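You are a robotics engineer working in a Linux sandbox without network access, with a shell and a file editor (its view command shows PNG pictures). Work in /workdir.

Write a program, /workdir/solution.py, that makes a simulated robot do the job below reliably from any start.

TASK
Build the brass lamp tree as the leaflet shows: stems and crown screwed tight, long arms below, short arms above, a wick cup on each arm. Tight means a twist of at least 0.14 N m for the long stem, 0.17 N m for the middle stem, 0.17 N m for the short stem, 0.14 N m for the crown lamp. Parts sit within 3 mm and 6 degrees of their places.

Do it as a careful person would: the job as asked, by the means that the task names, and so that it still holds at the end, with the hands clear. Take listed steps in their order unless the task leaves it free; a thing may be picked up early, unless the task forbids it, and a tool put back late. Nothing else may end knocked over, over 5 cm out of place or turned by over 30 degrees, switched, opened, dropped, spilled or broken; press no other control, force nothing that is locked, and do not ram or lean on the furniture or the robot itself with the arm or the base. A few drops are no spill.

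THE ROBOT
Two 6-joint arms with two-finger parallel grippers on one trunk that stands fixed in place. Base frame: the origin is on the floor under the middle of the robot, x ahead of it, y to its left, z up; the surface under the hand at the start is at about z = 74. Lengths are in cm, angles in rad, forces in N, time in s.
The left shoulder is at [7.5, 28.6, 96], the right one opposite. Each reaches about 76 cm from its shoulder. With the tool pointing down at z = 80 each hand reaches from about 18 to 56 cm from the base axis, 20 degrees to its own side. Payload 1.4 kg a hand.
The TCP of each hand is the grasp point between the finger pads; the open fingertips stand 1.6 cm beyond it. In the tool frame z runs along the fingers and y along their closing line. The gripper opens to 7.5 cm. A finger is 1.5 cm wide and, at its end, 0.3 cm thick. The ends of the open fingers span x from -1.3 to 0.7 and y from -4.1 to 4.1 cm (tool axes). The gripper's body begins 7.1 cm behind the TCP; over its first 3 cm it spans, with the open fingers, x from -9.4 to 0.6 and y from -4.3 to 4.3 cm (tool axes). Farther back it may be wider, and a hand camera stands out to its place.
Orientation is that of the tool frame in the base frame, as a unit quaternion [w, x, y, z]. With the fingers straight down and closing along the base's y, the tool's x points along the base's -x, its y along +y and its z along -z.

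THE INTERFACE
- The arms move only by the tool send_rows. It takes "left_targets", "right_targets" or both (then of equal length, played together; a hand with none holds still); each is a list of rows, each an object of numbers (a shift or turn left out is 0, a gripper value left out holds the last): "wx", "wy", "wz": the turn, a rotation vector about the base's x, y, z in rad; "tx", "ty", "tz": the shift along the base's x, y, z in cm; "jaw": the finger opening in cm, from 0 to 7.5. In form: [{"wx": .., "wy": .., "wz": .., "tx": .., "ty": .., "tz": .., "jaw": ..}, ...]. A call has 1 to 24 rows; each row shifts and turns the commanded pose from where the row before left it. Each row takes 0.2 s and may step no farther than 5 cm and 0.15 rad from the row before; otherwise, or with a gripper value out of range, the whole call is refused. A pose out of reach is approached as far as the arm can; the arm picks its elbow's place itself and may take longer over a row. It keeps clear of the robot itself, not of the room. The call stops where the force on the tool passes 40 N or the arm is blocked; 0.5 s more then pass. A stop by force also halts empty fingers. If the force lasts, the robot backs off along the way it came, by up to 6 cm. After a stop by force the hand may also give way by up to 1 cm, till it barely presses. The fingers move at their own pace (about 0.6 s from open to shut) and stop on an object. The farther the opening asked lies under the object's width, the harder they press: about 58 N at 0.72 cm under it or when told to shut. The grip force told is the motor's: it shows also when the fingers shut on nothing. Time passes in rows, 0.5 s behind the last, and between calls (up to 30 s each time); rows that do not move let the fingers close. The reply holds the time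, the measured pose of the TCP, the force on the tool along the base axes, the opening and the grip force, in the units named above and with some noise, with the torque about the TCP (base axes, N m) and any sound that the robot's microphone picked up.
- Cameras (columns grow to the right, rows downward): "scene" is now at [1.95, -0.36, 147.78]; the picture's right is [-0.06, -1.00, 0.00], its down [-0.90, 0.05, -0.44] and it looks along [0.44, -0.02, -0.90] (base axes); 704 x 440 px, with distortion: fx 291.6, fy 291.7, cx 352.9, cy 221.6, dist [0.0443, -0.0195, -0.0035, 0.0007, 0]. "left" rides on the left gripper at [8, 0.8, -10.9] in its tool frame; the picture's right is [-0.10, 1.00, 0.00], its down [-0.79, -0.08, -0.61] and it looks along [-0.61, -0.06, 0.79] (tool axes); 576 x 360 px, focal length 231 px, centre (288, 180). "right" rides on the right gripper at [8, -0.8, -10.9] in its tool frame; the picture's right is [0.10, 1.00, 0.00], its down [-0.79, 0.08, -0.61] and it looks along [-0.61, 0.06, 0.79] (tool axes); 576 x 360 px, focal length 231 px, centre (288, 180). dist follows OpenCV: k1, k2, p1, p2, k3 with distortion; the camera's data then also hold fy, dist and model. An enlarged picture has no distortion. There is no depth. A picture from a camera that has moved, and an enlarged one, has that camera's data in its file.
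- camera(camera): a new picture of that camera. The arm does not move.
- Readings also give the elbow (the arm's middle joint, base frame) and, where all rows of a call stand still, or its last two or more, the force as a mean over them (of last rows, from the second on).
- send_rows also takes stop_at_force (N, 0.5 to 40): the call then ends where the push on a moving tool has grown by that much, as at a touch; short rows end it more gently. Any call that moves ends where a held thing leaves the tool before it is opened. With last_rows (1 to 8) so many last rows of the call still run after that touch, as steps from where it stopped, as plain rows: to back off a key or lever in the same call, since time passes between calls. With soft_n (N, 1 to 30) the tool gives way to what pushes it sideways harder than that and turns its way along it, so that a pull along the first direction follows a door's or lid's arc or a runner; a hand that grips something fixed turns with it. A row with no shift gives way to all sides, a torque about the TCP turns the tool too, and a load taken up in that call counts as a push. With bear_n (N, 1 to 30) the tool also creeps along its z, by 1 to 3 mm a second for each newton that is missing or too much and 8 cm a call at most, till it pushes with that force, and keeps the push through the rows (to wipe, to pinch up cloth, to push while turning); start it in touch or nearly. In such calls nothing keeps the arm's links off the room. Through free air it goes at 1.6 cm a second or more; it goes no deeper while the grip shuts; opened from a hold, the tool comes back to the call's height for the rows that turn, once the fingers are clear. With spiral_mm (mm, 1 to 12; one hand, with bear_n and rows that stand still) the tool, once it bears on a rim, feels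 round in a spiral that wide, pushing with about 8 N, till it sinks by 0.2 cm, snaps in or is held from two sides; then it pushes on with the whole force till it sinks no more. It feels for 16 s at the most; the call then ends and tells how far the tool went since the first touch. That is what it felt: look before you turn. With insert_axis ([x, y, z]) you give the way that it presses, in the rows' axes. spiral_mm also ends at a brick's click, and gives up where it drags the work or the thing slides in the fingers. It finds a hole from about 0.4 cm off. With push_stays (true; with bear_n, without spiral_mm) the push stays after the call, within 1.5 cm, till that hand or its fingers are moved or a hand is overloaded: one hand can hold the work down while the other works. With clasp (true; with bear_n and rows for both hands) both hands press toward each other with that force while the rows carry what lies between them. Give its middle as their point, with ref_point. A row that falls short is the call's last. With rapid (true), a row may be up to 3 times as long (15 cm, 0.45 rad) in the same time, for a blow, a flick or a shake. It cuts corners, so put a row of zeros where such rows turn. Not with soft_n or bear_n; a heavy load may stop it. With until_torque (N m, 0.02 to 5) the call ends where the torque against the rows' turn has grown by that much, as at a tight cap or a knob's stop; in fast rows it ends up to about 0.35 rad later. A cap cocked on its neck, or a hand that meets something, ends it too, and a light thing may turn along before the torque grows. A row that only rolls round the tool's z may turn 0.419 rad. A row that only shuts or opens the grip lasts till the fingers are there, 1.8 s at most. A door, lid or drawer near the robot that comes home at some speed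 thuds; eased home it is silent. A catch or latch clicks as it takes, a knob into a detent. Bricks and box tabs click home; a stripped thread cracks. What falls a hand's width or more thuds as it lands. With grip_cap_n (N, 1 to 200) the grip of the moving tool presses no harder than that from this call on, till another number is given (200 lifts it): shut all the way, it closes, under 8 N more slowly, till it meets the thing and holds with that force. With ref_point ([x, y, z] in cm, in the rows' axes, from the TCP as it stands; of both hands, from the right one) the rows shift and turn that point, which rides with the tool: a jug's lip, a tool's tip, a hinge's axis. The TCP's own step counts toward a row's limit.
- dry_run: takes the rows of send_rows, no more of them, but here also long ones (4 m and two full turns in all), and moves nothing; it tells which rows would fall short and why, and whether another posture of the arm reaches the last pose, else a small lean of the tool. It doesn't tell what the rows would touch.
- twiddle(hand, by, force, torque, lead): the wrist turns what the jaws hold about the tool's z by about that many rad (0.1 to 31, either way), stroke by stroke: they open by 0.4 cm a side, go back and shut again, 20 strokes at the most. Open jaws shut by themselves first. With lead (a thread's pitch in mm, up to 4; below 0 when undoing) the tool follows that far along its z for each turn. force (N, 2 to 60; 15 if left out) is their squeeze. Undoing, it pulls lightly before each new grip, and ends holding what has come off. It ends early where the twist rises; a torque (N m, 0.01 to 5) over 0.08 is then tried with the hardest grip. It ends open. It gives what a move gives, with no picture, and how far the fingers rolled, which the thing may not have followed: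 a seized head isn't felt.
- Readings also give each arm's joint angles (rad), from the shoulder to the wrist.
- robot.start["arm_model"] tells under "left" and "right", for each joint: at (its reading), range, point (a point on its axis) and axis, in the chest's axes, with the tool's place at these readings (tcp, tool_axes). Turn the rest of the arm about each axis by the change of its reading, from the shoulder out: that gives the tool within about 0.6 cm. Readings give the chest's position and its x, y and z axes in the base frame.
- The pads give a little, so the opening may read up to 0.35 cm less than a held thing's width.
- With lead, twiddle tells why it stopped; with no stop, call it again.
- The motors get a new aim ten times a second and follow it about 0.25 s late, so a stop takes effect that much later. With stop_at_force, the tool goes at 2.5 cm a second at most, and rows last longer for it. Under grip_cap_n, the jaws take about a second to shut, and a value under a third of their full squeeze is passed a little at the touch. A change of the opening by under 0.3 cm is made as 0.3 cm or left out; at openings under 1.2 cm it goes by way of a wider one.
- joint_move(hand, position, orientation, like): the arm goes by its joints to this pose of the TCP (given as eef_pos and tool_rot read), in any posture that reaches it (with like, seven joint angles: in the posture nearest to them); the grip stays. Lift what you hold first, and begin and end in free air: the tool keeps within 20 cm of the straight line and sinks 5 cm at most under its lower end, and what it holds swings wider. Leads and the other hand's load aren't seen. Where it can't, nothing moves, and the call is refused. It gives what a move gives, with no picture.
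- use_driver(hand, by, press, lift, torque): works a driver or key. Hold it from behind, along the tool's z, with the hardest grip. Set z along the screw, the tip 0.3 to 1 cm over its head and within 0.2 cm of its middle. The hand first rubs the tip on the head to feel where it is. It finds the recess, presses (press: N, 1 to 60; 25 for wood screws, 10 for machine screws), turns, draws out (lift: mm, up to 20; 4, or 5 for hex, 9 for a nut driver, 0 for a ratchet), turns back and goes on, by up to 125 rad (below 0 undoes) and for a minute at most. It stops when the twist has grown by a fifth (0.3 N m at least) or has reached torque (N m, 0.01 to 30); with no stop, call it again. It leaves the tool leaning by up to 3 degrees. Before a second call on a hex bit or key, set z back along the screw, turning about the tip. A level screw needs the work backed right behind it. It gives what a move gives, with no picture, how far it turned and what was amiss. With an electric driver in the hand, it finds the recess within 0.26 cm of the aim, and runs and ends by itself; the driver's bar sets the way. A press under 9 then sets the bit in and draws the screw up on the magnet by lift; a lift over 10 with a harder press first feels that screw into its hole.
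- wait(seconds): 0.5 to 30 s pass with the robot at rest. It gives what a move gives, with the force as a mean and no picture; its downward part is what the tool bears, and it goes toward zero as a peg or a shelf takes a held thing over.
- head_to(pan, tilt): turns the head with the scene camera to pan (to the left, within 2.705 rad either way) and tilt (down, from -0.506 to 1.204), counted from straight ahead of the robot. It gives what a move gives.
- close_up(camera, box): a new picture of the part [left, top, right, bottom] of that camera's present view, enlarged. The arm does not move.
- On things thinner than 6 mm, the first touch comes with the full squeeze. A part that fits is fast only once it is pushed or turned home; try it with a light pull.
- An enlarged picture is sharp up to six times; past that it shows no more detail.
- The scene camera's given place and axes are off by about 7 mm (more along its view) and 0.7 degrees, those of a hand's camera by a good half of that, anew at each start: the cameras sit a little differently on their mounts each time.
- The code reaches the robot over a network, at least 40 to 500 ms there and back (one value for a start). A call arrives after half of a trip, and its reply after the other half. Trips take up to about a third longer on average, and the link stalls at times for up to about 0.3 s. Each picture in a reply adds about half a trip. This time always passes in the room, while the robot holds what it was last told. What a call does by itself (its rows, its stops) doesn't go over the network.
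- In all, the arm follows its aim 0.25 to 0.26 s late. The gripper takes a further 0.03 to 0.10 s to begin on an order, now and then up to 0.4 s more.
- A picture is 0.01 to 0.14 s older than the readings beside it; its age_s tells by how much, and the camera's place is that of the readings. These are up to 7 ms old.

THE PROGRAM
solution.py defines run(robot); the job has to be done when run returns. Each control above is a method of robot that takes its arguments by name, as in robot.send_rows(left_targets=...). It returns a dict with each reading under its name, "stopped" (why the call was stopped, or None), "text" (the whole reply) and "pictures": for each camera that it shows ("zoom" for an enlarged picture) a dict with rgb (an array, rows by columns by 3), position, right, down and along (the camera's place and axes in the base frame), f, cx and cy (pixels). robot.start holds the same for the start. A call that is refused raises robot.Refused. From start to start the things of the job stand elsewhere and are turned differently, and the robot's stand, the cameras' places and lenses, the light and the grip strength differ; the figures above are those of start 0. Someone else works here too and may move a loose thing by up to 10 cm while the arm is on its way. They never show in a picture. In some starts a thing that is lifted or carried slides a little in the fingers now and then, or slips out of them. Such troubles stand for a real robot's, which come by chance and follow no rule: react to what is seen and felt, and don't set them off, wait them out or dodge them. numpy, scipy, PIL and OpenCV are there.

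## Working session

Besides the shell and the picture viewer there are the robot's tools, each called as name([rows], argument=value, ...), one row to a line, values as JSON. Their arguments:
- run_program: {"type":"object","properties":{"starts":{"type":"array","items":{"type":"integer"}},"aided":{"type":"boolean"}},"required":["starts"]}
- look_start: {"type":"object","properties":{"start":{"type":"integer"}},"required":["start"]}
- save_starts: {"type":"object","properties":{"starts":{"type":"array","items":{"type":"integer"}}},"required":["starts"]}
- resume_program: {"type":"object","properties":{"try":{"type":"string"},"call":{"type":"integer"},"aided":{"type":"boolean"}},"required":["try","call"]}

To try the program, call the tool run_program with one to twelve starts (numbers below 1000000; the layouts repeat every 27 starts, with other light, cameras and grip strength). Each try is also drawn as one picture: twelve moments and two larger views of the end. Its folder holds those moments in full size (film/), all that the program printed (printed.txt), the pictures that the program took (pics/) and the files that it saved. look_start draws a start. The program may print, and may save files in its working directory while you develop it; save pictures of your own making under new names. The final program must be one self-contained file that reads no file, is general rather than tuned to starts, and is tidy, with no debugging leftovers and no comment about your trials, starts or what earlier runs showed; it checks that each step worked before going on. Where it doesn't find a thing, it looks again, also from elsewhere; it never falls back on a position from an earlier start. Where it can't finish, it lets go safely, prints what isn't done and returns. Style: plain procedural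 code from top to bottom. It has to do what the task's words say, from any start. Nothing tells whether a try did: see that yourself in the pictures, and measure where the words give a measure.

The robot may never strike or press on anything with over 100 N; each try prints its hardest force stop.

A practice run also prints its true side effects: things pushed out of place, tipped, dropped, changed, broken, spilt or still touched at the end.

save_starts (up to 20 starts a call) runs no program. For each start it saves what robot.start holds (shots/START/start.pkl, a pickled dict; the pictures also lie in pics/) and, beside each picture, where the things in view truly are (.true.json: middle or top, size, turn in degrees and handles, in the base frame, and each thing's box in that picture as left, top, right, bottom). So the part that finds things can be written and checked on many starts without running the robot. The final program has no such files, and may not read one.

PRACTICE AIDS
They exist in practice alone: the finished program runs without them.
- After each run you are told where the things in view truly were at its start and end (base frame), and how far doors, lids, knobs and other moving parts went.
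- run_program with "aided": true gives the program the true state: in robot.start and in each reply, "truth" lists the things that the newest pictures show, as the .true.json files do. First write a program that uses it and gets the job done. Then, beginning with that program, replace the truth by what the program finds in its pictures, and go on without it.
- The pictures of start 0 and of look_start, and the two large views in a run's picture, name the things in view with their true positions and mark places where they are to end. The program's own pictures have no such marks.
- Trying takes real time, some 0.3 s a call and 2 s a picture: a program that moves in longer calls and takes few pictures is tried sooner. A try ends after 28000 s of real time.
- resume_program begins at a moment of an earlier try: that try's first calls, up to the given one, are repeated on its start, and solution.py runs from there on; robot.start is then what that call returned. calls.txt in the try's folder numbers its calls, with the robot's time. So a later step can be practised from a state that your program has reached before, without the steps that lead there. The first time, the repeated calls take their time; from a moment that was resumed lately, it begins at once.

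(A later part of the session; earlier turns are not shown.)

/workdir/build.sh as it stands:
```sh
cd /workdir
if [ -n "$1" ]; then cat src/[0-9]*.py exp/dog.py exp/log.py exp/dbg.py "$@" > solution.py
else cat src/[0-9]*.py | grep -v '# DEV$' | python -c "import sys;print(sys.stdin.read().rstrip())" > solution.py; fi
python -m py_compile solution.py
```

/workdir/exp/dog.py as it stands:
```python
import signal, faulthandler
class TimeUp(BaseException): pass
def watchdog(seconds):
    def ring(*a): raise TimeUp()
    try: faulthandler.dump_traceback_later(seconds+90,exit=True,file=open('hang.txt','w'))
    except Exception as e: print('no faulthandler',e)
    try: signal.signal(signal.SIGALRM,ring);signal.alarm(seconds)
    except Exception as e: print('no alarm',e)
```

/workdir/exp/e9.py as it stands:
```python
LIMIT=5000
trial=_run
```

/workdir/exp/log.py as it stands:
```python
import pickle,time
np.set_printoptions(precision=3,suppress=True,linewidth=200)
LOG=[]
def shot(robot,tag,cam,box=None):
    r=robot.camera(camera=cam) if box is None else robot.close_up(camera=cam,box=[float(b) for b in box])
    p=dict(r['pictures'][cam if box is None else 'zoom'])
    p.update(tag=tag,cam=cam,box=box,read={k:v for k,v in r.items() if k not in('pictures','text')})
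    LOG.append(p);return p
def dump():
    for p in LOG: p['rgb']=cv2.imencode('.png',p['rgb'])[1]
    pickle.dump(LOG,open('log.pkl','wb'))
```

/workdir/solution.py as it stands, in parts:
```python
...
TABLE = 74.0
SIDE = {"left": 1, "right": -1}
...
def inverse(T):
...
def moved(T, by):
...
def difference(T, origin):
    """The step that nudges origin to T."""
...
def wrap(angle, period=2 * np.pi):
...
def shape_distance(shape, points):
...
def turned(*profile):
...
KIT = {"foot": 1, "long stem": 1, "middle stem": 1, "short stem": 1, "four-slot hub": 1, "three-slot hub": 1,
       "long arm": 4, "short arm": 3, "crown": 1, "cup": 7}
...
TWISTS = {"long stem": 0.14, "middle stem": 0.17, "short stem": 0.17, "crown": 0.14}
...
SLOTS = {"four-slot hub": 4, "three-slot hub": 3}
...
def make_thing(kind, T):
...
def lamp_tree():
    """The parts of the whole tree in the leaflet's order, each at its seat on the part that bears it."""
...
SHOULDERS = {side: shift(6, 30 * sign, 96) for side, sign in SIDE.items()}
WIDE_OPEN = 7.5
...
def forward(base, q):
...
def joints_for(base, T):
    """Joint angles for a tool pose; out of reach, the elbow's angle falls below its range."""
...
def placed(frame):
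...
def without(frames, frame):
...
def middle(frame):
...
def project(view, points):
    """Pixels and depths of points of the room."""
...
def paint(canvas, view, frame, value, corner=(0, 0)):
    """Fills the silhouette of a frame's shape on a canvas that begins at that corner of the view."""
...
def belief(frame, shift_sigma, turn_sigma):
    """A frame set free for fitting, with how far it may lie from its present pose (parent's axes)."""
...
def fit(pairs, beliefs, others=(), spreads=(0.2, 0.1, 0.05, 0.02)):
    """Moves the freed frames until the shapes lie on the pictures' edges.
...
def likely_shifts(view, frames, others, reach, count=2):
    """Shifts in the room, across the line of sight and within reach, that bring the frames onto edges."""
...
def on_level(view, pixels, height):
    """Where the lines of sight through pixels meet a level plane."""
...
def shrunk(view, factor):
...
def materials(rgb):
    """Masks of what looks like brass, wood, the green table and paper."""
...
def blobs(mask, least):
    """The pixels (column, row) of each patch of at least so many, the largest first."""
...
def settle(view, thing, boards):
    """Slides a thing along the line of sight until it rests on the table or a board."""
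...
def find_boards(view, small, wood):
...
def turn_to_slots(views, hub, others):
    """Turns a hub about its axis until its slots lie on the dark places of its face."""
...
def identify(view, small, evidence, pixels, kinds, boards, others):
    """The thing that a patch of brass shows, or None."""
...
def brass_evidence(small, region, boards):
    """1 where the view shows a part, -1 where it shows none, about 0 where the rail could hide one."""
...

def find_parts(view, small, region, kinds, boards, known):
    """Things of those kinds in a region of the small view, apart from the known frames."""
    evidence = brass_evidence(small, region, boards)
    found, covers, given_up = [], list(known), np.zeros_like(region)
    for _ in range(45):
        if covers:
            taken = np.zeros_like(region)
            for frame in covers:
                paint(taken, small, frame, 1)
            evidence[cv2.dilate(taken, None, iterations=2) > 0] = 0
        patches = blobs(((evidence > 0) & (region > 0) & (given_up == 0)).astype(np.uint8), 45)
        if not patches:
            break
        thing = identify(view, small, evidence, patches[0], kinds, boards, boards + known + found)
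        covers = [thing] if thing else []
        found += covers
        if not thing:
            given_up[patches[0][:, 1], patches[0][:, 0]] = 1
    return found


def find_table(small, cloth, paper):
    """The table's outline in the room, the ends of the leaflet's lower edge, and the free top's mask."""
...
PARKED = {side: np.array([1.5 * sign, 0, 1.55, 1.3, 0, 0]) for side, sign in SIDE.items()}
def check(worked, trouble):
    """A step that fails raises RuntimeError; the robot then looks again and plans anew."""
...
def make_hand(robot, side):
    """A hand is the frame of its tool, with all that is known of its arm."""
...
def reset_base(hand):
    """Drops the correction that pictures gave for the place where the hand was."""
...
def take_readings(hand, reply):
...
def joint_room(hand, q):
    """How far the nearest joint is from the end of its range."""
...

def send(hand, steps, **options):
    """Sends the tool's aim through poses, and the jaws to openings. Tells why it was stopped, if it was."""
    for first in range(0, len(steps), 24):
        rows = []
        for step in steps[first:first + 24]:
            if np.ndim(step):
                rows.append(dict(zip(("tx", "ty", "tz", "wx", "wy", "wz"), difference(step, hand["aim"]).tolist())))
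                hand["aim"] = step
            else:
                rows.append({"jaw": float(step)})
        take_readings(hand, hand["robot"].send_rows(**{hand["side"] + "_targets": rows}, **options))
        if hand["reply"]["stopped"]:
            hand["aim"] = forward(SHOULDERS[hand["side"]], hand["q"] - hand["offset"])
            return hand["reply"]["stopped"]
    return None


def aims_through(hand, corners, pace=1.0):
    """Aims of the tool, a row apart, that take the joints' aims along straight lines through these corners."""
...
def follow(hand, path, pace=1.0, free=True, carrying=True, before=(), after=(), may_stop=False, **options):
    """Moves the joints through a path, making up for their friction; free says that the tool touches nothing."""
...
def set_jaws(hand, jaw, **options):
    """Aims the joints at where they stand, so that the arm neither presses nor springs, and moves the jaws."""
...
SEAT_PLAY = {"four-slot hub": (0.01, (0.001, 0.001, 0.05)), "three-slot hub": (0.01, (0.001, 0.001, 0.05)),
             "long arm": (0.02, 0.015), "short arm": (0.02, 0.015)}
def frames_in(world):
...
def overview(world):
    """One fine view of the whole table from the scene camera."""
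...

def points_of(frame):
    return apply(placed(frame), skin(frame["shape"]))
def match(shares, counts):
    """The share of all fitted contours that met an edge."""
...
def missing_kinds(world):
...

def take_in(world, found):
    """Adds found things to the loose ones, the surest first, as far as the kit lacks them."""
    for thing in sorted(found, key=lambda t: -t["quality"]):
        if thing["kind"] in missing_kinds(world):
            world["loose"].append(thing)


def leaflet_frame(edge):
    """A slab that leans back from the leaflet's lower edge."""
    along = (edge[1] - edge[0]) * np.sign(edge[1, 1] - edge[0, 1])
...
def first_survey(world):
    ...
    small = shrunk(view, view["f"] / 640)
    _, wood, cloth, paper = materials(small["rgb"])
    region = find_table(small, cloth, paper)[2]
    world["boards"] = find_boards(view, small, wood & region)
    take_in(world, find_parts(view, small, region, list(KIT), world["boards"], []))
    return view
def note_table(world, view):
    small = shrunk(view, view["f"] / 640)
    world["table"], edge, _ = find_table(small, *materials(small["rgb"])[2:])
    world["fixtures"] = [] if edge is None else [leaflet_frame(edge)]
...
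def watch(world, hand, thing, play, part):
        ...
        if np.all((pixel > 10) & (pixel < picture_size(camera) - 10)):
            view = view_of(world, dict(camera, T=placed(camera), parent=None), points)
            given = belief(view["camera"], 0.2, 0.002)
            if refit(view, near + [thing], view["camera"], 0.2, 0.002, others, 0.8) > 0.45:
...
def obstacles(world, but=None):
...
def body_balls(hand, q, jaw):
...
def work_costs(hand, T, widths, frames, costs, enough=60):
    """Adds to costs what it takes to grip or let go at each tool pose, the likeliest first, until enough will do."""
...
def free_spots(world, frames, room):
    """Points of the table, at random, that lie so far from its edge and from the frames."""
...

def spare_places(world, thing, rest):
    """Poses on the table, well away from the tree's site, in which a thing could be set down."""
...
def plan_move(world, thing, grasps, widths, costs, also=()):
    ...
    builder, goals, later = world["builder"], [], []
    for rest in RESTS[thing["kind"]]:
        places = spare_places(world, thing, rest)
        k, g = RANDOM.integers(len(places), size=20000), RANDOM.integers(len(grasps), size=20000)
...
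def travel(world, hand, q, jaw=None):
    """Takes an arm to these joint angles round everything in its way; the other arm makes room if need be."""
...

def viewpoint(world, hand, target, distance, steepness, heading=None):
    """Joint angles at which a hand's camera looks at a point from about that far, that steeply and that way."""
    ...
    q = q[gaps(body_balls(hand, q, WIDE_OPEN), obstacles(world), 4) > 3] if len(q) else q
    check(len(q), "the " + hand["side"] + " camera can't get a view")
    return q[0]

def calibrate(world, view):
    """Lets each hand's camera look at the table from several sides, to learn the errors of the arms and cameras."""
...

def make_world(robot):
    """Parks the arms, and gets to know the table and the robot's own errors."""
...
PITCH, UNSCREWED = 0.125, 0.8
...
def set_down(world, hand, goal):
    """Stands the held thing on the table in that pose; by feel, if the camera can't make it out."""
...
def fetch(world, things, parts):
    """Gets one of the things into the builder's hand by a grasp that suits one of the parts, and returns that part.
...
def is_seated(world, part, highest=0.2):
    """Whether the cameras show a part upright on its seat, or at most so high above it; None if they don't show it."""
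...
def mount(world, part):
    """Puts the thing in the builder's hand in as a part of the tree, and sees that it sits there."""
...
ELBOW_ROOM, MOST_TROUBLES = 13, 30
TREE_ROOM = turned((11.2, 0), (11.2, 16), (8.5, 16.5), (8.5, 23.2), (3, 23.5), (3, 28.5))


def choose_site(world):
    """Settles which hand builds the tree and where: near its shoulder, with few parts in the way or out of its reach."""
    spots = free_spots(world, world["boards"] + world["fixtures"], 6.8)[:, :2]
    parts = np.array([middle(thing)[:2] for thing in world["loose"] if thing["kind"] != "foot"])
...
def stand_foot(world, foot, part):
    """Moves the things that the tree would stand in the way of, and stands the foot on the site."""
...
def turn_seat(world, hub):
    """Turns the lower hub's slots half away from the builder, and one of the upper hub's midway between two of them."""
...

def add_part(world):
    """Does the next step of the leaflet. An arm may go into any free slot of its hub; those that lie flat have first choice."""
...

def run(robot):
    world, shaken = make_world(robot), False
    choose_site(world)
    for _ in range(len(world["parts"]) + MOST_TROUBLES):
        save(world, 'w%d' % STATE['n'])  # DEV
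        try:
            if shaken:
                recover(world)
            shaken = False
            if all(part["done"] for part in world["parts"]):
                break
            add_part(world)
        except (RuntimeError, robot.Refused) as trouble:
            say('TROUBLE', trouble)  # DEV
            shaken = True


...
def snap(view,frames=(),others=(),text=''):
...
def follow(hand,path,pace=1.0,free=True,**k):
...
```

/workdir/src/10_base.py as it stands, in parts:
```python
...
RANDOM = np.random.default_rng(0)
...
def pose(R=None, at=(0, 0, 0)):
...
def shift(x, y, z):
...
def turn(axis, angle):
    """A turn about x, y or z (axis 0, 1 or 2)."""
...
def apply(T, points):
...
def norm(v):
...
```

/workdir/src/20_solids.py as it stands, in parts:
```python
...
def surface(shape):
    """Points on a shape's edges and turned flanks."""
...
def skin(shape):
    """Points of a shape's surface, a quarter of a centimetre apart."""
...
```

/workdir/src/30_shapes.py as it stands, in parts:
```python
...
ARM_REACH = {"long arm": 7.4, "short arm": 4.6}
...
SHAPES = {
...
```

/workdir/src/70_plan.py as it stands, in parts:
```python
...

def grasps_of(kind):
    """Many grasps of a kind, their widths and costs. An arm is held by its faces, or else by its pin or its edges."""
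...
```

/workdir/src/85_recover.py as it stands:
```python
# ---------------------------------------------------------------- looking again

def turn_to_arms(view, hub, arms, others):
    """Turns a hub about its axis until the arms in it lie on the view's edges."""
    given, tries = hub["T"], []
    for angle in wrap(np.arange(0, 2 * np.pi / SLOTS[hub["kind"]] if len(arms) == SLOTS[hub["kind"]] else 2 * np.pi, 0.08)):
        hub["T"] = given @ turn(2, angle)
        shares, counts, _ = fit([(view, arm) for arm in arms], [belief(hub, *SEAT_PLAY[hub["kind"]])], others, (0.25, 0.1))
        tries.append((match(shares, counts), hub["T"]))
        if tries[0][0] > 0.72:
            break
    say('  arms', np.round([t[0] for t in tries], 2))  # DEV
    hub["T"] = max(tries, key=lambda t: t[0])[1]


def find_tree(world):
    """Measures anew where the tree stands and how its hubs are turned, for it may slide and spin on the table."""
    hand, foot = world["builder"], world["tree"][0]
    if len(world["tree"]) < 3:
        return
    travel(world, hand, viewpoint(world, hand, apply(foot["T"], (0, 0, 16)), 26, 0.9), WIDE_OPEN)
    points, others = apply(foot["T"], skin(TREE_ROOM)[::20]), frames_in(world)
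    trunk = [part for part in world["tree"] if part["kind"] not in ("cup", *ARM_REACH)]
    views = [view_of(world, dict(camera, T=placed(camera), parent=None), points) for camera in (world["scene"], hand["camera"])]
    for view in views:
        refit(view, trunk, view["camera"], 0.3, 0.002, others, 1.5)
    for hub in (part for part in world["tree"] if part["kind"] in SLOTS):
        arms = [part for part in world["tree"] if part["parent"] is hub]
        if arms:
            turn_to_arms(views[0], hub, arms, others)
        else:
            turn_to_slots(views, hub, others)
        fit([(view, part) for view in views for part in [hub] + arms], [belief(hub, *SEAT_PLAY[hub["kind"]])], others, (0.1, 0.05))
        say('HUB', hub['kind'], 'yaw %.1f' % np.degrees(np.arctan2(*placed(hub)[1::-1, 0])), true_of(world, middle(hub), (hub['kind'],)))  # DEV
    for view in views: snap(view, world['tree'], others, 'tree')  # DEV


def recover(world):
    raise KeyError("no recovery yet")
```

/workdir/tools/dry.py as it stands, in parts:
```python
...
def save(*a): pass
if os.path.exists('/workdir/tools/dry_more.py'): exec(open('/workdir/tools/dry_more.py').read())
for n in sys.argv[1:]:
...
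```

```bash
cd /workdir && cat > /tmp/e1.py <<'E'
import sys;sys.path.insert(0,'/workdir/tools');from ed import *
fn('grasps_of','''
def edge_grasps(kind, count):
    """Grasps that come at an arm's face and close on its edges."""
    spots, sides = np.split(RANDOM.choice(SHAPES[kind]["solids"][0]["edges"], count)[:, :6], 2, 1)
    along = RANDOM.normal(0, 0.15, count) + np.pi * np.arange(count) - np.arctan2(sides[:, 2], sides[:, 0])
    return grasps_round(pose(at=spots * [1, 0, 1]) @ turn(1, along) @ turn(0, RANDOM.choice((-1, 1), count) * np.pi / 2)
                        @ turn(1, RANDOM.normal(0, 0.35, count)), 1.5)


def grasps_of(kind):
    """Many grasps of a kind, their widths and costs. An arm is held by its faces, or else by its pin or its edges."""
    shape, count = SHAPES[kind], 400
    if "grasps" not in shape:
        all_round, flips = turn(1, np.linspace(0, 2 * np.pi, count)), turn(2, np.pi * np.arange(count))
        families = [(grasps_round(shift(x, 0, z) @ flips @ all_round, 1.2), 0.3, 0.15 * max(x - 2, 0))
                    for x, z in ARM_HOLDS.get(kind, ())]
        for _ in range(3 * (kind in ARM_HOLDS)):
            pin = shift(ARM_REACH[kind], 0, 1.5) @ turn(2, np.arange(count)) @ turn(1, RANDOM.uniform(1.9, 4.4, count))
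            families += [(pin_grasps(kind, count), 0.4, 0.4), (grasps_round(pin, 1.3), 0.4, 0.5)]
            families += [(edge_grasps(kind, count), reach, 0.6) for reach in (1.1, 1.7, 2.5, 9)]
        for z, cost in list(HOLDS.get(kind, {}).items()) * 3:
            radius, askew = norm(skin(shape)[abs(skin(shape)[:, 2] - z) < 0.3, :2]).max(), RANDOM.uniform(-0.7, 0.7, count)
            families.append((grasps_round(shift(0, 0, z) @ all_round, 1.2), radius + 0.1, cost))
            if kind != "foot":
                families.append((grasps_round(shift(0, 0, z) @ turn(0, askew) @ all_round, 1.2), radius + 0.5,
                                 cost + 0.1 + 2 * abs(askew), 0.3 if "stem" in kind else 0.05))
        shape["grasps"] = [np.concatenate(column) for column in zip(*(sound_grasps(shape, *f) for f in families))]
    return shape["grasps"]
''')
E
python /tmp/e1.py; bash build.sh exp/e9.py; cat > /tmp/flat2.py <<'E'
import sys;sys.argv=sys.argv[:1];exec(open('/workdir/tools/dry.py').read())
im=np.full((900,1100,3),255,np.uint8)
for n,kind in enumerate(ARM_REACH):
    g,w,c=grasps_of(kind);rest=RESTS[kind][1]
    T=resting(kind,rest,np.zeros(2),0)@g;ok=gaps(carry_balls(T,gripper_balls(opening_for(w))),[],1)
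    P=lambda p:np.round(np.c_[150+100*p[:,0],220+450*n-100*p[:,2]]).astype(np.int32)
    for p in P(surface(SHAPES[kind])): cv2.circle(im,tuple(p.tolist()),1,(0,0,0),-1)
    i=np.flatnonzero((c>.55)&(ok>0));print(kind,len(i),np.percentile(ok[i],[10,50,90]))
    for k in i:
        for s in (1,-1):
            a,b=P(apply(g[k],[(-.6,s*w[k]/2,1.4),(.6,s*w[k]/2,1.4)]));cv2.line(im,tuple(a.tolist()),tuple(b.tolist()),(255,0,0) if w[k]>2 else (0,0,255) if w[k]<1.3 else (0,160,0))
cv2.imwrite('/workdir/pics/m.png',im)
E
timeout 100 python /tmp/flat2.py
```

```text
long arm 396 [0.044 0.205 0.45 ]
short arm 218 [0.034 0.222 0.501]
```

View /workdir/pics/m.png

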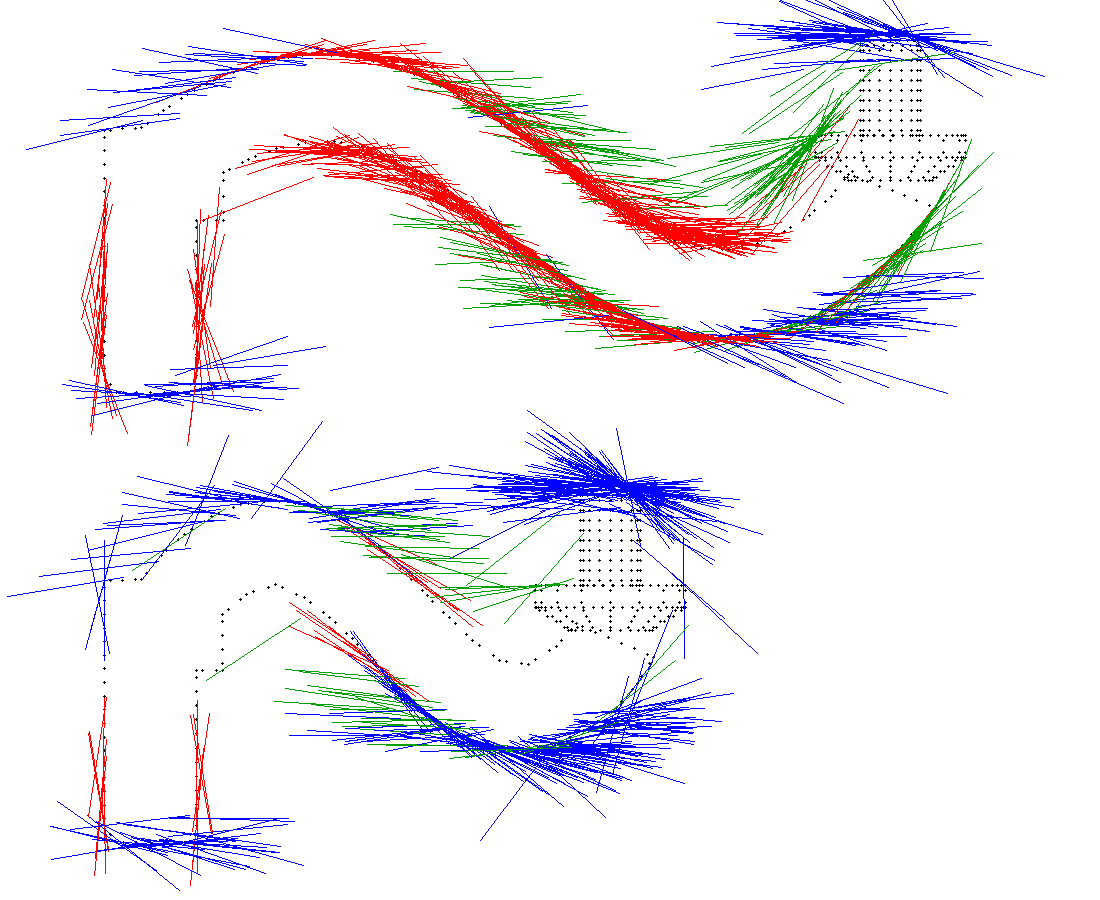

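```bash
cd /workdir && cat > /tmp/e1.py <<'E'
import sys;sys.path.insert(0,'/workdir/tools');from ed import *
sub("families += [(edge_grasps(kind, count), reach, 0.6) for reach in (1.1, 1.7, 2.5, 9)]","families += [(edge_grasps(kind, count), reach, 0.6, 0.13) for reach in (1.1, 1.2, 1.7, 9)]")
E
python /tmp/e1.py; bash build.sh exp/e9.py; timeout 100 python /tmp/flat2.py; time timeout 550 python tools/layouts.py 2>&1 | tail -30
```

```text
long arm 128 [0.04  0.197 0.379]
short arm 94 [0.027 0.178 0.49 ]
real	3m26.658s
user	3m23.951s
sys	0m0.418s
```

```bash
cd /workdir && bash tools/dryall.sh
```

```text
0 right [ 36.4 -17. ] D 33.1 crowd 2.5  picks 29 1553s] 15  longa=2.38 longa=2.47 shorta=2.24 np1 
1 right [ 34.7 -14.7] D 32.5 crowd 3.4  picks 15 870s] 8  [298 870s] TROUBLE no long arm is to be seen
2 right [ 34.7 -46.9] D 33.3 crowd 1.4  picks 27 1360s] 28  middles=2.36 np1 
3 right [ 29.2 -47.4] D 28.9 crowd 1.4  picks 31 1569s] 22  shorta=7.94 shorta=7.82 shorta=2.44 shorta=7.90 shorta=3.66 
4 right [ 35.8 -38.5] D 31.0 crowd 2.6  picks 24 1337s] 39  np1 
5 right [28.5 -9.1] D 30.7 crowd 1.3  picks 26 1373s] 38  middles=2.29 longa=3.35 np1 np0.6 np1 np1 np1 
6 right [27.8 -3. ] D 34.7 crowd 2.1  picks 26 1302s] 52  middles=2.28 np1 np1 
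7 right [ 39.1 -25.9] D 33.3 crowd 3.8  picks 33 1557s] 53  longa=3.09 longs=4.85 longa=2.25 shorta=8.88 shorta=7.92 shorta=8.06 shorta=2.72 shorta=2.33 np1 
8 right [ 34.5 -13.2] D 33.1 crowd 3.4  picks 27 1346s] 65  np1 np1 
9 right [ 32.1 -46.5] D 30.9 crowd 1.4  picks 27 1304s] 64  shorts=2.67 
10 right [29.3 -6.1] D 33.4 crowd 1.2  picks 25 1217s] 76  np1 np1 np1 
11 right [ 30.9 -44.8] D 29.0 crowd 1.3  picks 25 1358s] 77  middles=2.39 shorta=3.41 np1 
12 right [ 40.  -37.7] D 34.9 crowd 2.1  picks 23 1100s] 87  middles=5.49 longs=3.59 longa=3.94 [390 1100s] TROUBLE the long arm does not come to hand
13 right [ 36.1 -40.4] D 31.9 crowd 2.2  picks 30 1507s] 91  cupr=3.64 shorta=3.03 
14 right [ 32.5 -10.1] D 33.1 crowd 1.3  picks 26 1323s] 102  longs=8.08 np1 np0.6 np1 np1 np1 
15 right [ 36.3 -19.3] D 32.2 crowd 2.6  picks 27 1417s] 103  longa=3.13 
16 right [ 34.3 -43.8] D 31.5 crowd 1.3  picks 27 1461s] 117  longs=3.10 shorta=2.22 np1 np1 
17 left [33.3 44.8] D 31.1 crowd 1.3  picks 27 1462s] 114  np1 
18 right [ 38.4 -43.1] D 34.9 crowd 2.8  picks 28 1442s] 129  longa=2.22 middles=2.81 shorts=2.24 np1 
19 right [ 40.5 -28.2] D 34.5 crowd 2.8  picks 26 1309s] 125  longs=2.30 
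20 right [25.6 -4.3] D 32.3 crowd 2.1  picks 27 1352s] 144  np1 shorta=4.21 shorta=2.64 np1 np0.6 np1 
21 right [34.3 -9.4] D 35.0 crowd 2.3  picks 25 1265s] 136  longs=2.42 np1 np1 
22 right [ 33.7 -14.6] D 31.7 crowd 2.4  picks 27 1366s] 155  four-sloth=2.52 
23 right [ 34.3 -19.2] D 30.3 crowd 2.6  picks 14 782s] 143  np1 [272 782s] TROUBLE no long arm is to be seen
24 right [29.5 -7.5] D 32.5 crowd 1.2  picks 26 1325s] 169  np1 shorta=2.76 np1 np1 np1 np0.6 
25 right [ 29.3 -50.3] D 30.9 crowd 1.8  picks 26 1337s] 155  shorta=3.96 np1 
```

```bash
cd /workdir && cat > /tmp/e1.py <<'E'
import sys;sys.path.insert(0,'/workdir/tools');from ed import *
fn('send','''
def send(hand, steps, **options):
    """Sends the tool's aim through poses, and the jaws to openings. Tells why it was stopped, if it was."""
    for first in range(0, len(steps), 24):
        rows, aim = [], hand["aim"]
        for step in steps[first:first + 24]:
            if np.ndim(step):
                rows.append(dict(zip(("tx", "ty", "tz", "wx", "wy", "wz"), difference(step, aim).tolist())))
                aim = step
            else:
                rows.append({"jaw": float(step)})
        take_readings(hand, hand["robot"].send_rows(**{hand["side"] + "_targets": rows}, **options))
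        if hand["reply"]["stopped"]:
            hand["aim"] = forward(SHOULDERS[hand["side"]], hand["q"] - hand["offset"])
            return hand["reply"]["stopped"]
        hand["aim"] = aim
    return None
''')
fn('find_parts','''
def find_parts(view, small, region, kinds, boards, known):
    """Things of those kinds in a region of the small view, apart from the known frames, and the places of other brass."""
    evidence = brass_evidence(small, region, boards)
    found, puzzles, covers, given_up = [], [], list(known), np.zeros_like(region)
    for _ in range(45):
        if covers:
            taken = np.zeros_like(region)
            for frame in covers:
                paint(taken, small, frame, 1)
            evidence[cv2.dilate(taken, None, iterations=2) > 0] = 0
        patches = blobs(((evidence > 0) & (region > 0) & (given_up == 0)).astype(np.uint8), 45)
        if not patches:
            break
        thing = identify(view, small, evidence, patches[0], kinds, boards, boards + known + found)
        covers = [thing] if thing else []
        found += covers
        if not thing:
            given_up[patches[0][:, 1], patches[0][:, 0]] = 1
            puzzles.append(on_level(small, patches[0].mean(0), TABLE + 1.2))
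    return found, puzzles
''')
sub('''take_in(world, find_parts(view, small, region, list(KIT), world["boards"], []))''','''take_in(world, find_parts(view, small, region, list(KIT), world["boards"], [])[0])''')
fn('take_in','''
def take_in(world, found):
    """Adds found things to the loose ones, the surest first, as far as the kit lacks them and their places are free."""
    for thing in sorted(found, key=lambda t: -t["quality"]):
        shared = [np.mean(shape_distance(other["shape"], apply(inverse(placed(other)), points_of(thing))) < 0.5)
                  for other in world["loose"] + world["tree"]]
        if thing["kind"] in missing_kinds(world) and max(shared, default=0) < 0.45:
            world["loose"].append(thing)
''')
sub('''world["table"], edge, _ = find_table(''','''world["table"], edge, world["region"] = find_table(''')
sub('''def points_of(frame):''','''def still_view(world, camera, points, border=0.6):
    """An enlarged view whose camera stays where it is now."""
    return view_of(world, dict(camera, T=placed(camera), parent=None), points, border)


def points_of(frame):''')
sub('''view = view_of(world, dict(camera, T=placed(camera), parent=None), points)
''','''view = still_view(world, camera, points)
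''')
fn('resting','''
def rests_of(kind):
    return [turn(1, pitch) @ turn(0, roll) for roll, pitch in np.radians(RESTS[kind])]
''')
fn('spare_places','''
def spare_places(world, thing, attitude):
    """Poses on the table, well away from the tree's site, in which a thing could be set down in that attitude."""
    shape = thing["shape"]
    spots = free_spots(world, obstacles(world, thing), shape["radius"] + 2)
    x, y, _ = spots[norm(spots[:, :2] - world["site"]) > 16][:200].T
    check(len(x), "no room on the table for the " + thing["kind"])
    offset = np.r_[apply(attitude, shape["middle"])[:2], apply(attitude, skin(shape))[:, 2].min()]
    return shift(x, y, TABLE) @ turn(2, RANDOM.uniform(0, 2 * np.pi, len(x))) @ moved(attitude, -offset)
''')
sub('''    for rest in RESTS[thing["kind"]]:
        places''','''    for rest in rests_of(thing["kind"]):
        places''')
fn('make_world','''
def get_ready(world):
    """Parks the arms, and gets to know the table and the robot's own errors."""
    for side, hand in world["hands"].items():
        if "table" in world:
            travel(world, hand, PARKED[side])
        else:
            follow(hand, [PARKED[side]], free=False, before=[WIDE_OPEN])
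            find_mount(world, hand)
    world["robot"].head_to(pan=0, tilt=1.0)
    lens = world["robot"].camera(camera="scene")["pictures"]["scene"]
    axes = Rotation.from_matrix(np.c_[lens["right"], lens["down"], lens["along"]]).as_matrix()
    world.update(scene={"T": pose(axes, lens["position"]), "name": "scene", "lens": lens}, loose=[])
    view = first_survey(world)
    note_table(world, view)
    calibrate(world, view)
    note_table(world, view)
''')
open('/workdir/src/85_recover.py','w').write('''# ---------------------------------------------------------------- looking again

TREE_ROOM = turned((11.2, 0), (11.2, 16), (8.5, 16.5), (8.5, 23.2), (3, 23.5), (3, 28.5))


def put_away(world, hand):
    """Sets the held thing down on a free spot: as it rests best, or else as it is held."""
    thing = hand["held"]
    rests = np.vstack([spare_places(world, thing, rest) for rest in rests_of(thing["kind"]) * 5])
    rests = rests @ turn(2, RANDOM.uniform(0, 2 * np.pi, len(rests)) * (thing["kind"] not in ARM_REACH))
    goals = np.vstack([rests, spare_places(world, thing, placed(thing))])
    costs = 0.02 * norm((goals - placed(thing))[:, :3, 3]) - 0.5 * goals[:, 2, 2] + 3 * (np.arange(len(goals)) >= len(rests))
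    costs = work_costs(hand, goals @ inverse(thing["T"]), np.full(len(goals), hand["jaw"]), obstacles(world), costs)
    check(costs.min() < np.inf, "no place to set down the " + thing["kind"])
    set_down(world, hand, goals[np.argmin(costs)])


def clear_hands(world):
    """Lifts the hands off whatever they touch, empties them and parks them."""
    hands = sorted(world["hands"].values(), key=lambda hand: hand["held"] is None)
    for hand in hands:
        take_readings(hand, world["robot"].wait(seconds=0.5))
        hand["held"] = hand["held"] if hand["jaw"] > 0.2 else None
        if not hand["held"] and hand["jaw"] < WIDE_OPEN - 0.3:
            set_jaws(hand, opening_for(hand["jaw"]))
        q = joints_for(hand["base"], shift(0, 0, np.arange(5)) @ hand["T"])
        gap = gaps(body_balls(hand, q, hand["jaw"]), obstacles(world), 2)
        rising = np.cumprod((gap > min(gap[0], 0.3) - 0.1) & (joint_room(hand, q) > 0)) > 0
        if rising[1] and (hand["held"] or gap[0] < 2):
            follow(hand, list(q[rising][1:]), 0.3, free=False, may_stop=True)
    for hand in hands:
        if hand["held"]:
            put_away(world, hand)
        travel(world, hand, PARKED[hand["side"]], WIDE_OPEN)
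        reset_base(hand)


def is_gone(views, frame, others):
    """Whether the views show a frame's place, but not its shape there."""
    given = frame["T"]
    shares, counts, _ = fit([(view, frame) for view in views], [belief(frame, 0.1, 0.02)], others, (0.2, 0.1, 0.05))
    frame["T"] = given
    if match(shares, counts) < 0.65: say('  gone?', frame['kind'], middle(frame).round(0), shares.round(2), counts)  # DEV
    return counts.sum() > 30 and match(shares, counts) < (0.5 if frame["kind"] in KIT else 0.25)


def trunk_of(world):
    return [part for part in world["tree"] if part["kind"] not in ("cup", *ARM_REACH)]


def find_foot(world, view):
    """Measures anew where the tree stands, for it may slide on the table."""
    foot, trunk, others = world["tree"][0], trunk_of(world), frames_in(world)
    given, tries = foot["T"], []
    for slide in [np.zeros(3)] + likely_shifts(view, trunk, others, 11):
        foot["T"] = moved(given, slide)
        settle(view, foot, [])
        tries.append((refit(view, trunk, foot, (0.3, 0.3, 0.001), 1e-4, others, 1.5) - 0.01 * norm(slide), foot["T"]))
    foot["T"] = max(tries, key=lambda t: t[0])[1]
    say('FOOT', np.round([t[0] for t in tries], 2), (10 * difference(foot['T'], given)[:3]).round(1))  # DEV


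def turn_to_arms(view, hub, arms, others):
    """Turns a hub about its axis until the arms in it lie on the view's edges."""
    given, tries = hub["T"], []
    period = 2 * np.pi / (len(arms) if len(arms) == SLOTS[hub["kind"]] else 1)
    for angle in wrap(np.arange(0, period, 0.08), period):
        hub["T"] = given @ turn(2, angle)
        shares, counts, _ = fit([(view, arm) for arm in arms], [belief(hub, *SEAT_PLAY[hub["kind"]])], others, (0.25, 0.1))
        tries.append((match(shares, counts), hub["T"]))
        if tries[0][0] > 0.72:
            break
    say('  arms', np.round([t[0] for t in tries], 2))  # DEV
    hub["T"] = max(tries, key=lambda t: t[0])[1]


def find_tree(world):
    """Measures anew how the tree stands and how its hubs are turned, and notes arms and cups that seem to be gone."""
    hand, foot = world["builder"], world["tree"][0]
    reset_base(hand)
    travel(world, hand, viewpoint(world, hand, apply(foot["T"], (0, 0, 16)), 26, 0.9), WIDE_OPEN)
    points, others = apply(foot["T"], skin(TREE_ROOM)[::20]), frames_in(world)
    views = [still_view(world, camera, points) for camera in (world["scene"], hand["camera"])]
    find_foot(world, views[0])
    for view in views:
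        refit(view, trunk_of(world), view["camera"], 0.3, 0.002, others, 1.5)
    for hub in (part for part in world["tree"] if part["kind"] in SLOTS):
        arms = [part for part in world["tree"] if part["parent"] is hub and part["done"]]
        if arms:
            turn_to_arms(views[0], hub, arms, others)
        else:
            turn_to_slots(views, hub, others)
        fit([(view, part) for view in views for part in [hub] + arms], [belief(hub, *SEAT_PLAY[hub["kind"]])], others, (0.1, 0.05))
        say('HUB', hub['kind'], 'yaw %.1f' % np.degrees(np.arctan2(*placed(hub)[1::-1, 0])), true_of(world, middle(hub), (hub['kind'],)))  # DEV
    for part in world["tree"]:
        if part["kind"] in ("cup", *ARM_REACH) and not any(other["parent"] is part for other in world["tree"]):
            part["done"] &= not is_gone(views, part, others)
    for view in views: snap(view, world['tree'], others, 'tree')  # DEV


def examine(world, part):
    """Looks at a doubtful part of the tree, from several sides if need be. One that is out of place counts as loose."""
    hand, seated = world["builder"], None
    travel(world, world["helper"], world["lookout"], WIDE_OPEN)
    for steepness in (0.5, 0.9, 0.3):
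        if seated is None:
            travel(world, hand, viewpoint(world, hand, middle(part), 20, steepness), WIDE_OPEN)
            seated = is_seated(world, part, UNSCREWED if part["kind"] in TWISTS else 0.2)
    if not seated:
        world["tree"] = without(world["tree"], part)
        world["loose"] += [] if seated is None else [make_thing(part["kind"], placed(part))]


def look_closer(world, scene_view, place, guesses):
    """Looks for missing things round a place with a hand's camera, and takes in those that suit both views."""
    hand = min(world["hands"].values(), key=lambda hand: norm(hand["base"][:3, 3] - place))
    q = viewpoint(world, hand, place, 22, 1.3, needed=False)
    if q is None:
        return
    travel(world, hand, q, WIDE_OPEN)
    view = still_view(world, hand["camera"], place[None], 8)
    small = shrunk(view, view["f"] / (8 * project(view, place)[1]))
    region = cv2.circle(np.zeros(small["rgb"].shape[:2], np.uint8), project(small, place)[0].astype(int).tolist(), 80, 1, -1)
    others = frames_in(world)
    found = find_parts(view, small, region, missing_kinds(world), world["boards"], others[len(world["boards"]):])[0]
    found += [dict(thing) for thing in guesses if norm(middle(thing) - place) < 5]
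    for thing in found:
        shares, counts, _ = fit([(view, thing), (scene_view, thing)], [belief(thing, 0.3, 0.05)], others, (0.3, 0.15, 0.08, 0.04))
        say('  closer', thing['kind'], middle(thing).round(1), '%.2f' % thing['quality'], shares.round(2), counts)  # DEV
        thing["quality"] = match(shares, counts)
    snap(view, found, others, 'closer')  # DEV
    take_in(world, [thing for thing in found if thing["quality"] > 0.55])


def survey(world):
    """Looks over the table again, forgets the things that have moved, and searches for all that are missing."""
    for hand in world["hands"].values():
        travel(world, hand, PARKED[hand["side"]], WIDE_OPEN)
    view, others, troubled = overview(world), frames_in(world), world["in work"]
    small = shrunk(view, view["f"] / 640)
    if any(is_gone([view], board, others) for board in world["boards"]):
        world["boards"] = max(find_boards(view, small, materials(small["rgb"])[1] & world["region"]), world["boards"], key=len)
    world["loose"] = [thing for thing in world["loose"] if thing is not troubled and not is_gone([view], thing, others)]
    kept, known = len(world["loose"]), frames_in(world)[len(world["boards"]):]
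    found, puzzles = find_parts(view, small, world["region"], missing_kinds(world), world["boards"], known)
    say('SURVEY', missing_kinds(world), [(t['kind'], middle(t).round(0), round(t['quality'], 2)) for t in found], np.round(puzzles))  # DEV
    snap(view, world['loose'] + found, others, 'survey')  # DEV
    blind_spots = [apply(board["T"], (0, y, 1)) for board in world["boards"] for y in (-7, 7)]
    blind_spots += [foot["T"][:3, 3] + (x, y, 1) for foot in world["tree"][:1] for x, y in ((11, 0), (4, 11), (4, -11))]
    for place in [middle(thing) for thing in found] + puzzles[:4] + blind_spots:
        if missing_kinds(world):
            look_closer(world, view, place, found)
    take_in(world, found)
    for thing in world["loose"][kept:]:
        thing["troubles"] = troubled["troubles"] + 1 if troubled and thing["kind"] == troubled["kind"] else 0


def look_again(world):
    """Finds out how things stand after a step has failed."""
    clear_hands(world)
    if world["tree"]:
        find_foot(world, overview(world))
        find_tree(world)
    for part in [part for part in world["tree"] if not part["done"]]:
        examine(world, part)
    survey(world)


''')
sub('''def viewpoint(world, hand, target, distance, steepness, heading=None):''','''def viewpoint(world, hand, target, distance, steepness, heading=None, needed=True):''')
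sub('''    check(len(q), "the " + hand["side"] + " camera can't get a view")
    return q[0]''','''    check(len(q) or not needed, "the " + hand["side"] + " camera can't get a view")
    return q[0] if len(q) else None''')
sub('''TREE_ROOM = turned((11.2, 0), (11.2, 16), (8.5, 16.5), (8.5, 23.2), (3, 23.5), (3, 28.5))


def choose_site''','''

def choose_site''')
fn('add_part','''
def due_parts(world):
    """The parts that are not done, in the leaflet's order."""
    return [part for part in world["parts"] if not part["done"]]


def add_part(world):
    """Does the next step of the leaflet. An arm may go into any free slot of its hub; those that lie flat have first choice."""
    begun = [part for part in world["tree"] if not part["done"]]
    part = (begun + due_parts(world))[0]
    kind = part["kind"]
    if not begun:
        things = sorted((thing for thing in world["loose"] if thing["kind"] == kind),
                        key=lambda thing: norm(middle(thing)[:2] - world["site"]) + 100 * thing["troubles"])
        check(things, "no " + kind + " is to be seen")
        if kind == "foot":
            stand_foot(world, things[0], part)
        elif kind in ARM_REACH:
            on_tree = [thing for thing in things if middle(thing)[2] > TABLE + 9]
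            flat = [thing for thing in things if thing["T"][2, 2] < 0.7 and thing["troubles"] < 2]
            part = fetch(world, on_tree or flat or things, [other for other in due_parts(world) if other["kind"] == kind])
            mount(world, part)
        else:
            if kind in SLOTS:
                turn_seat(world, part)
            mount(world, fetch(world, things[:1], [part]))
    if kind in TWISTS:
        screw_down(world, part)
        find_tree(world)
        check(is_seated(world, part), "the " + kind + " is not screwed home")
    part["done"], world["in work"] = True, None


def build_tree(world):
    """Builds as much of the tree as is left, and looks it over."""
    if world.pop("resumed", 0): pass  # DEV
    else:  # DEV
     if "site" in world: look_again(world)  # DEV
    if "site" in world and 0:  # FINAL
        look_again(world)
    elif "site" not in world:
        get_ready(world)
        if missing_kinds(world):
            survey(world)
        choose_site(world)
    for _ in due_parts(world):
        save(world, 'w%d' % STATE['n'])  # DEV
        add_part(world)
    find_tree(world)
    check(not due_parts(world), "a part seems to have left its place")
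''')
fn('run','''
def run(robot):
    world = {"robot": robot, "hands": {side: make_hand(robot, side) for side in SIDE}, "parts": lamp_tree(),
             "boards": [], "loose": [], "tree": [], "fixtures": [], "in work": None, "free twists": [0.08]}
    world = STATE.get('world', world)  # DEV
    for job, tries in ((build_tree, MOST_TROUBLES), (clear_hands, 4)):
        for _ in range(tries):
            try:
                job(world)
                break
            except (RuntimeError, robot.Refused) as trouble:
                print("Trouble:", trouble)
                say('TROUBLE', trouble); save(world, 't%d' % STATE['n'])  # DEV
    left = [part["kind"] for part in due_parts(world)]
    print("Not done: " + ", ".join(left) if left else "The lamp tree is built.")
''')
fn('build_tree','''
def build_tree(world):
    """Builds as much of the tree as is left, and looks it over."""
    if "site" in world:
        look_again(world)
    else:
        get_ready(world)
        if missing_kinds(world):
            survey(world)
        choose_site(world)
    for _ in due_parts(world):
        save(world, 'w%d' % STATE['n'])  # DEV
        add_part(world)
    find_tree(world)
    check(not due_parts(world), "a part seems to have left its place")
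''')
sub('''    """Finds out how things stand after a step has failed."""
''','''    """Finds out how things stand after a step has failed."""
    if world.pop('resumed', 0): return  # DEV
''')
E
python /tmp/e1.py; cat >> tools/dry_more.py <<'E'
find_foot=lambda *a:0
is_gone=lambda *a:False
survey=lambda w:0
def look_again(w): raise KeyError('dry')
E
sed -i 's/^def view_of(w,c,\*a): .*/def view_of(w,c,*a): return {"camera":c}/' tools/dry_more.py; grep -n "find_parts" tools/*.py; bash build.sh exp/e9.py; timeout 200 python tools/dry.py 4 | tail -22; python -m pyflakes solution.py 2>&1 | head
```

```text
tools/det.py:10:    parts=find_parts(view,small,region,KINDS,boards,[])
[415 1213s] PICK the cup right [ 42.5 -15.4  75.5] up 1.00 w 3.90 lean 11 cost 0.07
[423 1235s] INSERT cup lean 11
[426 1242s]   over [-0.1 -0.   4.5] [ -4. -13.  -0.] tcp [ 39.76 -39.74  99.23] jaw 3.90 F [0.2, -0.5, 0.1] M [0, 0, 0.4]
[427 1244s]   down [-0.3  0.1 -7. ] [ 5. 20. -0.] tcp [ 39.86 -39.76  98.09] jaw 3.90 F [0.2, -0.5, 0.1] M [0, 0, 0.4]
[428 1246s]   pushed [  0.    0.1 -13.8] [0. 0. 0.] tcp [ 39.82 -39.74  97.4 ] jaw 3.90 F [0.2, -0.5, 0.1] M [0, 0, 0.4]
[430 1250s] SEAT cup [0. 0. 0.] [0. 0. 0.]
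[430 1250s] PICK the cup right [33.3 -4.9 75.5] up 1.00 w 3.90 lean 15 cost 0.01
[435 1261s] INSERT cup lean 15
[438 1269s]   over [-0.  -0.   4.5] [  5. -17.   0.] tcp [ 35.05 -30.32  98.68] jaw 3.90 F [0.2, -0.5, 0.1] M [0, 0, 0.4]
[439 1272s]   down [ 0.1  0.3 -7. ] [-7. 26. -0.] tcp [ 35.15 -30.29  97.52] jaw 3.90 F [0.2, -0.5, 0.1] M [0, 0, 0.4]
[440 1274s]   pushed [ -0.1   0.1 -13.8] [0. 0. 0.] tcp [ 35.09 -30.31  96.85] jaw 3.90 F [0.2, -0.5, 0.1] M [0, 0, 0.4]
[442 1278s] SEAT cup [0. 0. 0.] [0. 0. 0.]
[442 1278s] PICK the cup right [61.8 -0.7 75.5] up 1.00 w 3.90 lean 37 cost 0.33
[446 1290s] INSERT cup lean 37
[450 1300s]   over [ 0.1 -0.   4.5] [-13. -16.  -0.] tcp [ 28.5  -39.86  98.5 ] jaw 3.90 F [0.2, -0.5, 0.1] M [0, 0, 0.4]
[451 1303s]   down [-0.   0.4 -7. ] [19. 25.  0.] tcp [ 28.59 -39.92  97.36] jaw 3.90 F [0.2, -0.5, 0.1] M [0, 0, 0.4]
[452 1305s]   pushed [ -0.1  -0.  -13.8] [-0.  0. -0.] tcp [ 28.53 -39.9   96.67] jaw 3.90 F [0.2, -0.5, 0.1] M [0, 0, 0.4]
[454 1309s] SEAT cup [0. 0. 0.] [0. 0. 0.]
[455 1315s] HUB four-slot hub yaw -77.2 
[455 1315s] HUB three-slot hub yaw -32.2 
The lamp tree is built.
[461 1331s] cpu 14
python3.13: No module named pyflakes
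```

```bash
cd /workdir && cat > /tmp/e1.py <<'E'
import sys;sys.path.insert(0,'/workdir/tools');from ed import *
sub('''world["table"], edge, world["region"] = find_table(''','''world["table"], edge, _ = find_table(''')
sub('''    if any(is_gone([view], board, others) for board in world["boards"]):
        world["boards"] = max(find_boards(view, small, materials(small["rgb"])[1] & world["region"]), world["boards"], key=len)''','''    _, wood, cloth, paper = materials(small["rgb"])
    region = find_table(small, cloth, paper)[2]
    if any(is_gone([view], board, others) for board in world["boards"]):
        world["boards"] = max(find_boards(view, small, wood & region), world["boards"], key=len)''')
sub('''find_parts(view, small, world["region"], missing''','''find_parts(view, small, region, missing''')
E
python /tmp/e1.py; sed -i 's/KINDS,boards,\[\])$/KINDS,boards,[])[0]/' tools/det.py; printf 'LIMIT=3300\nMOST_TROUBLES=5\ntrial=_run\n' > exp/e9.py; bash build.sh exp/e9.py; timeout 200 python tools/dry.py 4 | tail -2
cat > tools/names.py <<'E'
# undefined / unused global names in solution.py
import ast,builtins,sys
src=open('/workdir/solution.py').read();t=ast.parse(src)
defined={n.id for n in ast.walk(t) if isinstance(n,ast.Name) and isinstance(n.ctx,ast.Store)}|{n.name for n in ast.walk(t) if isinstance(n,(ast.FunctionDef,ast.ClassDef))}|{a.arg for n in ast.walk(t) if isinstance(n,ast.arguments) for a in n.args+n.kwonlyargs+[x for x in(n.vararg,n.kwarg) if x]}|{(a.asname or a.name).split('.')[0] for n in ast.walk(t) if isinstance(n,(ast.Import,ast.ImportFrom)) for a in n.names}|{n.name for n in ast.walk(t) if isinstance(n,ast.ExceptHandler)}
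used={n.id for n in ast.walk(t) if isinstance(n,ast.Name) and isinstance(n.ctx,ast.Load)}
print('undefined',used-defined-set(dir(builtins)));print('unused',defined-used-{None,'_','run'})
E
python tools/names.py
```

```text
The lamp tree is built.
[461 1331s] cpu 14
undefined set()
unused {'restore', '__init__', 'shot', 'truths', '__getattr__', 'dump'}
```

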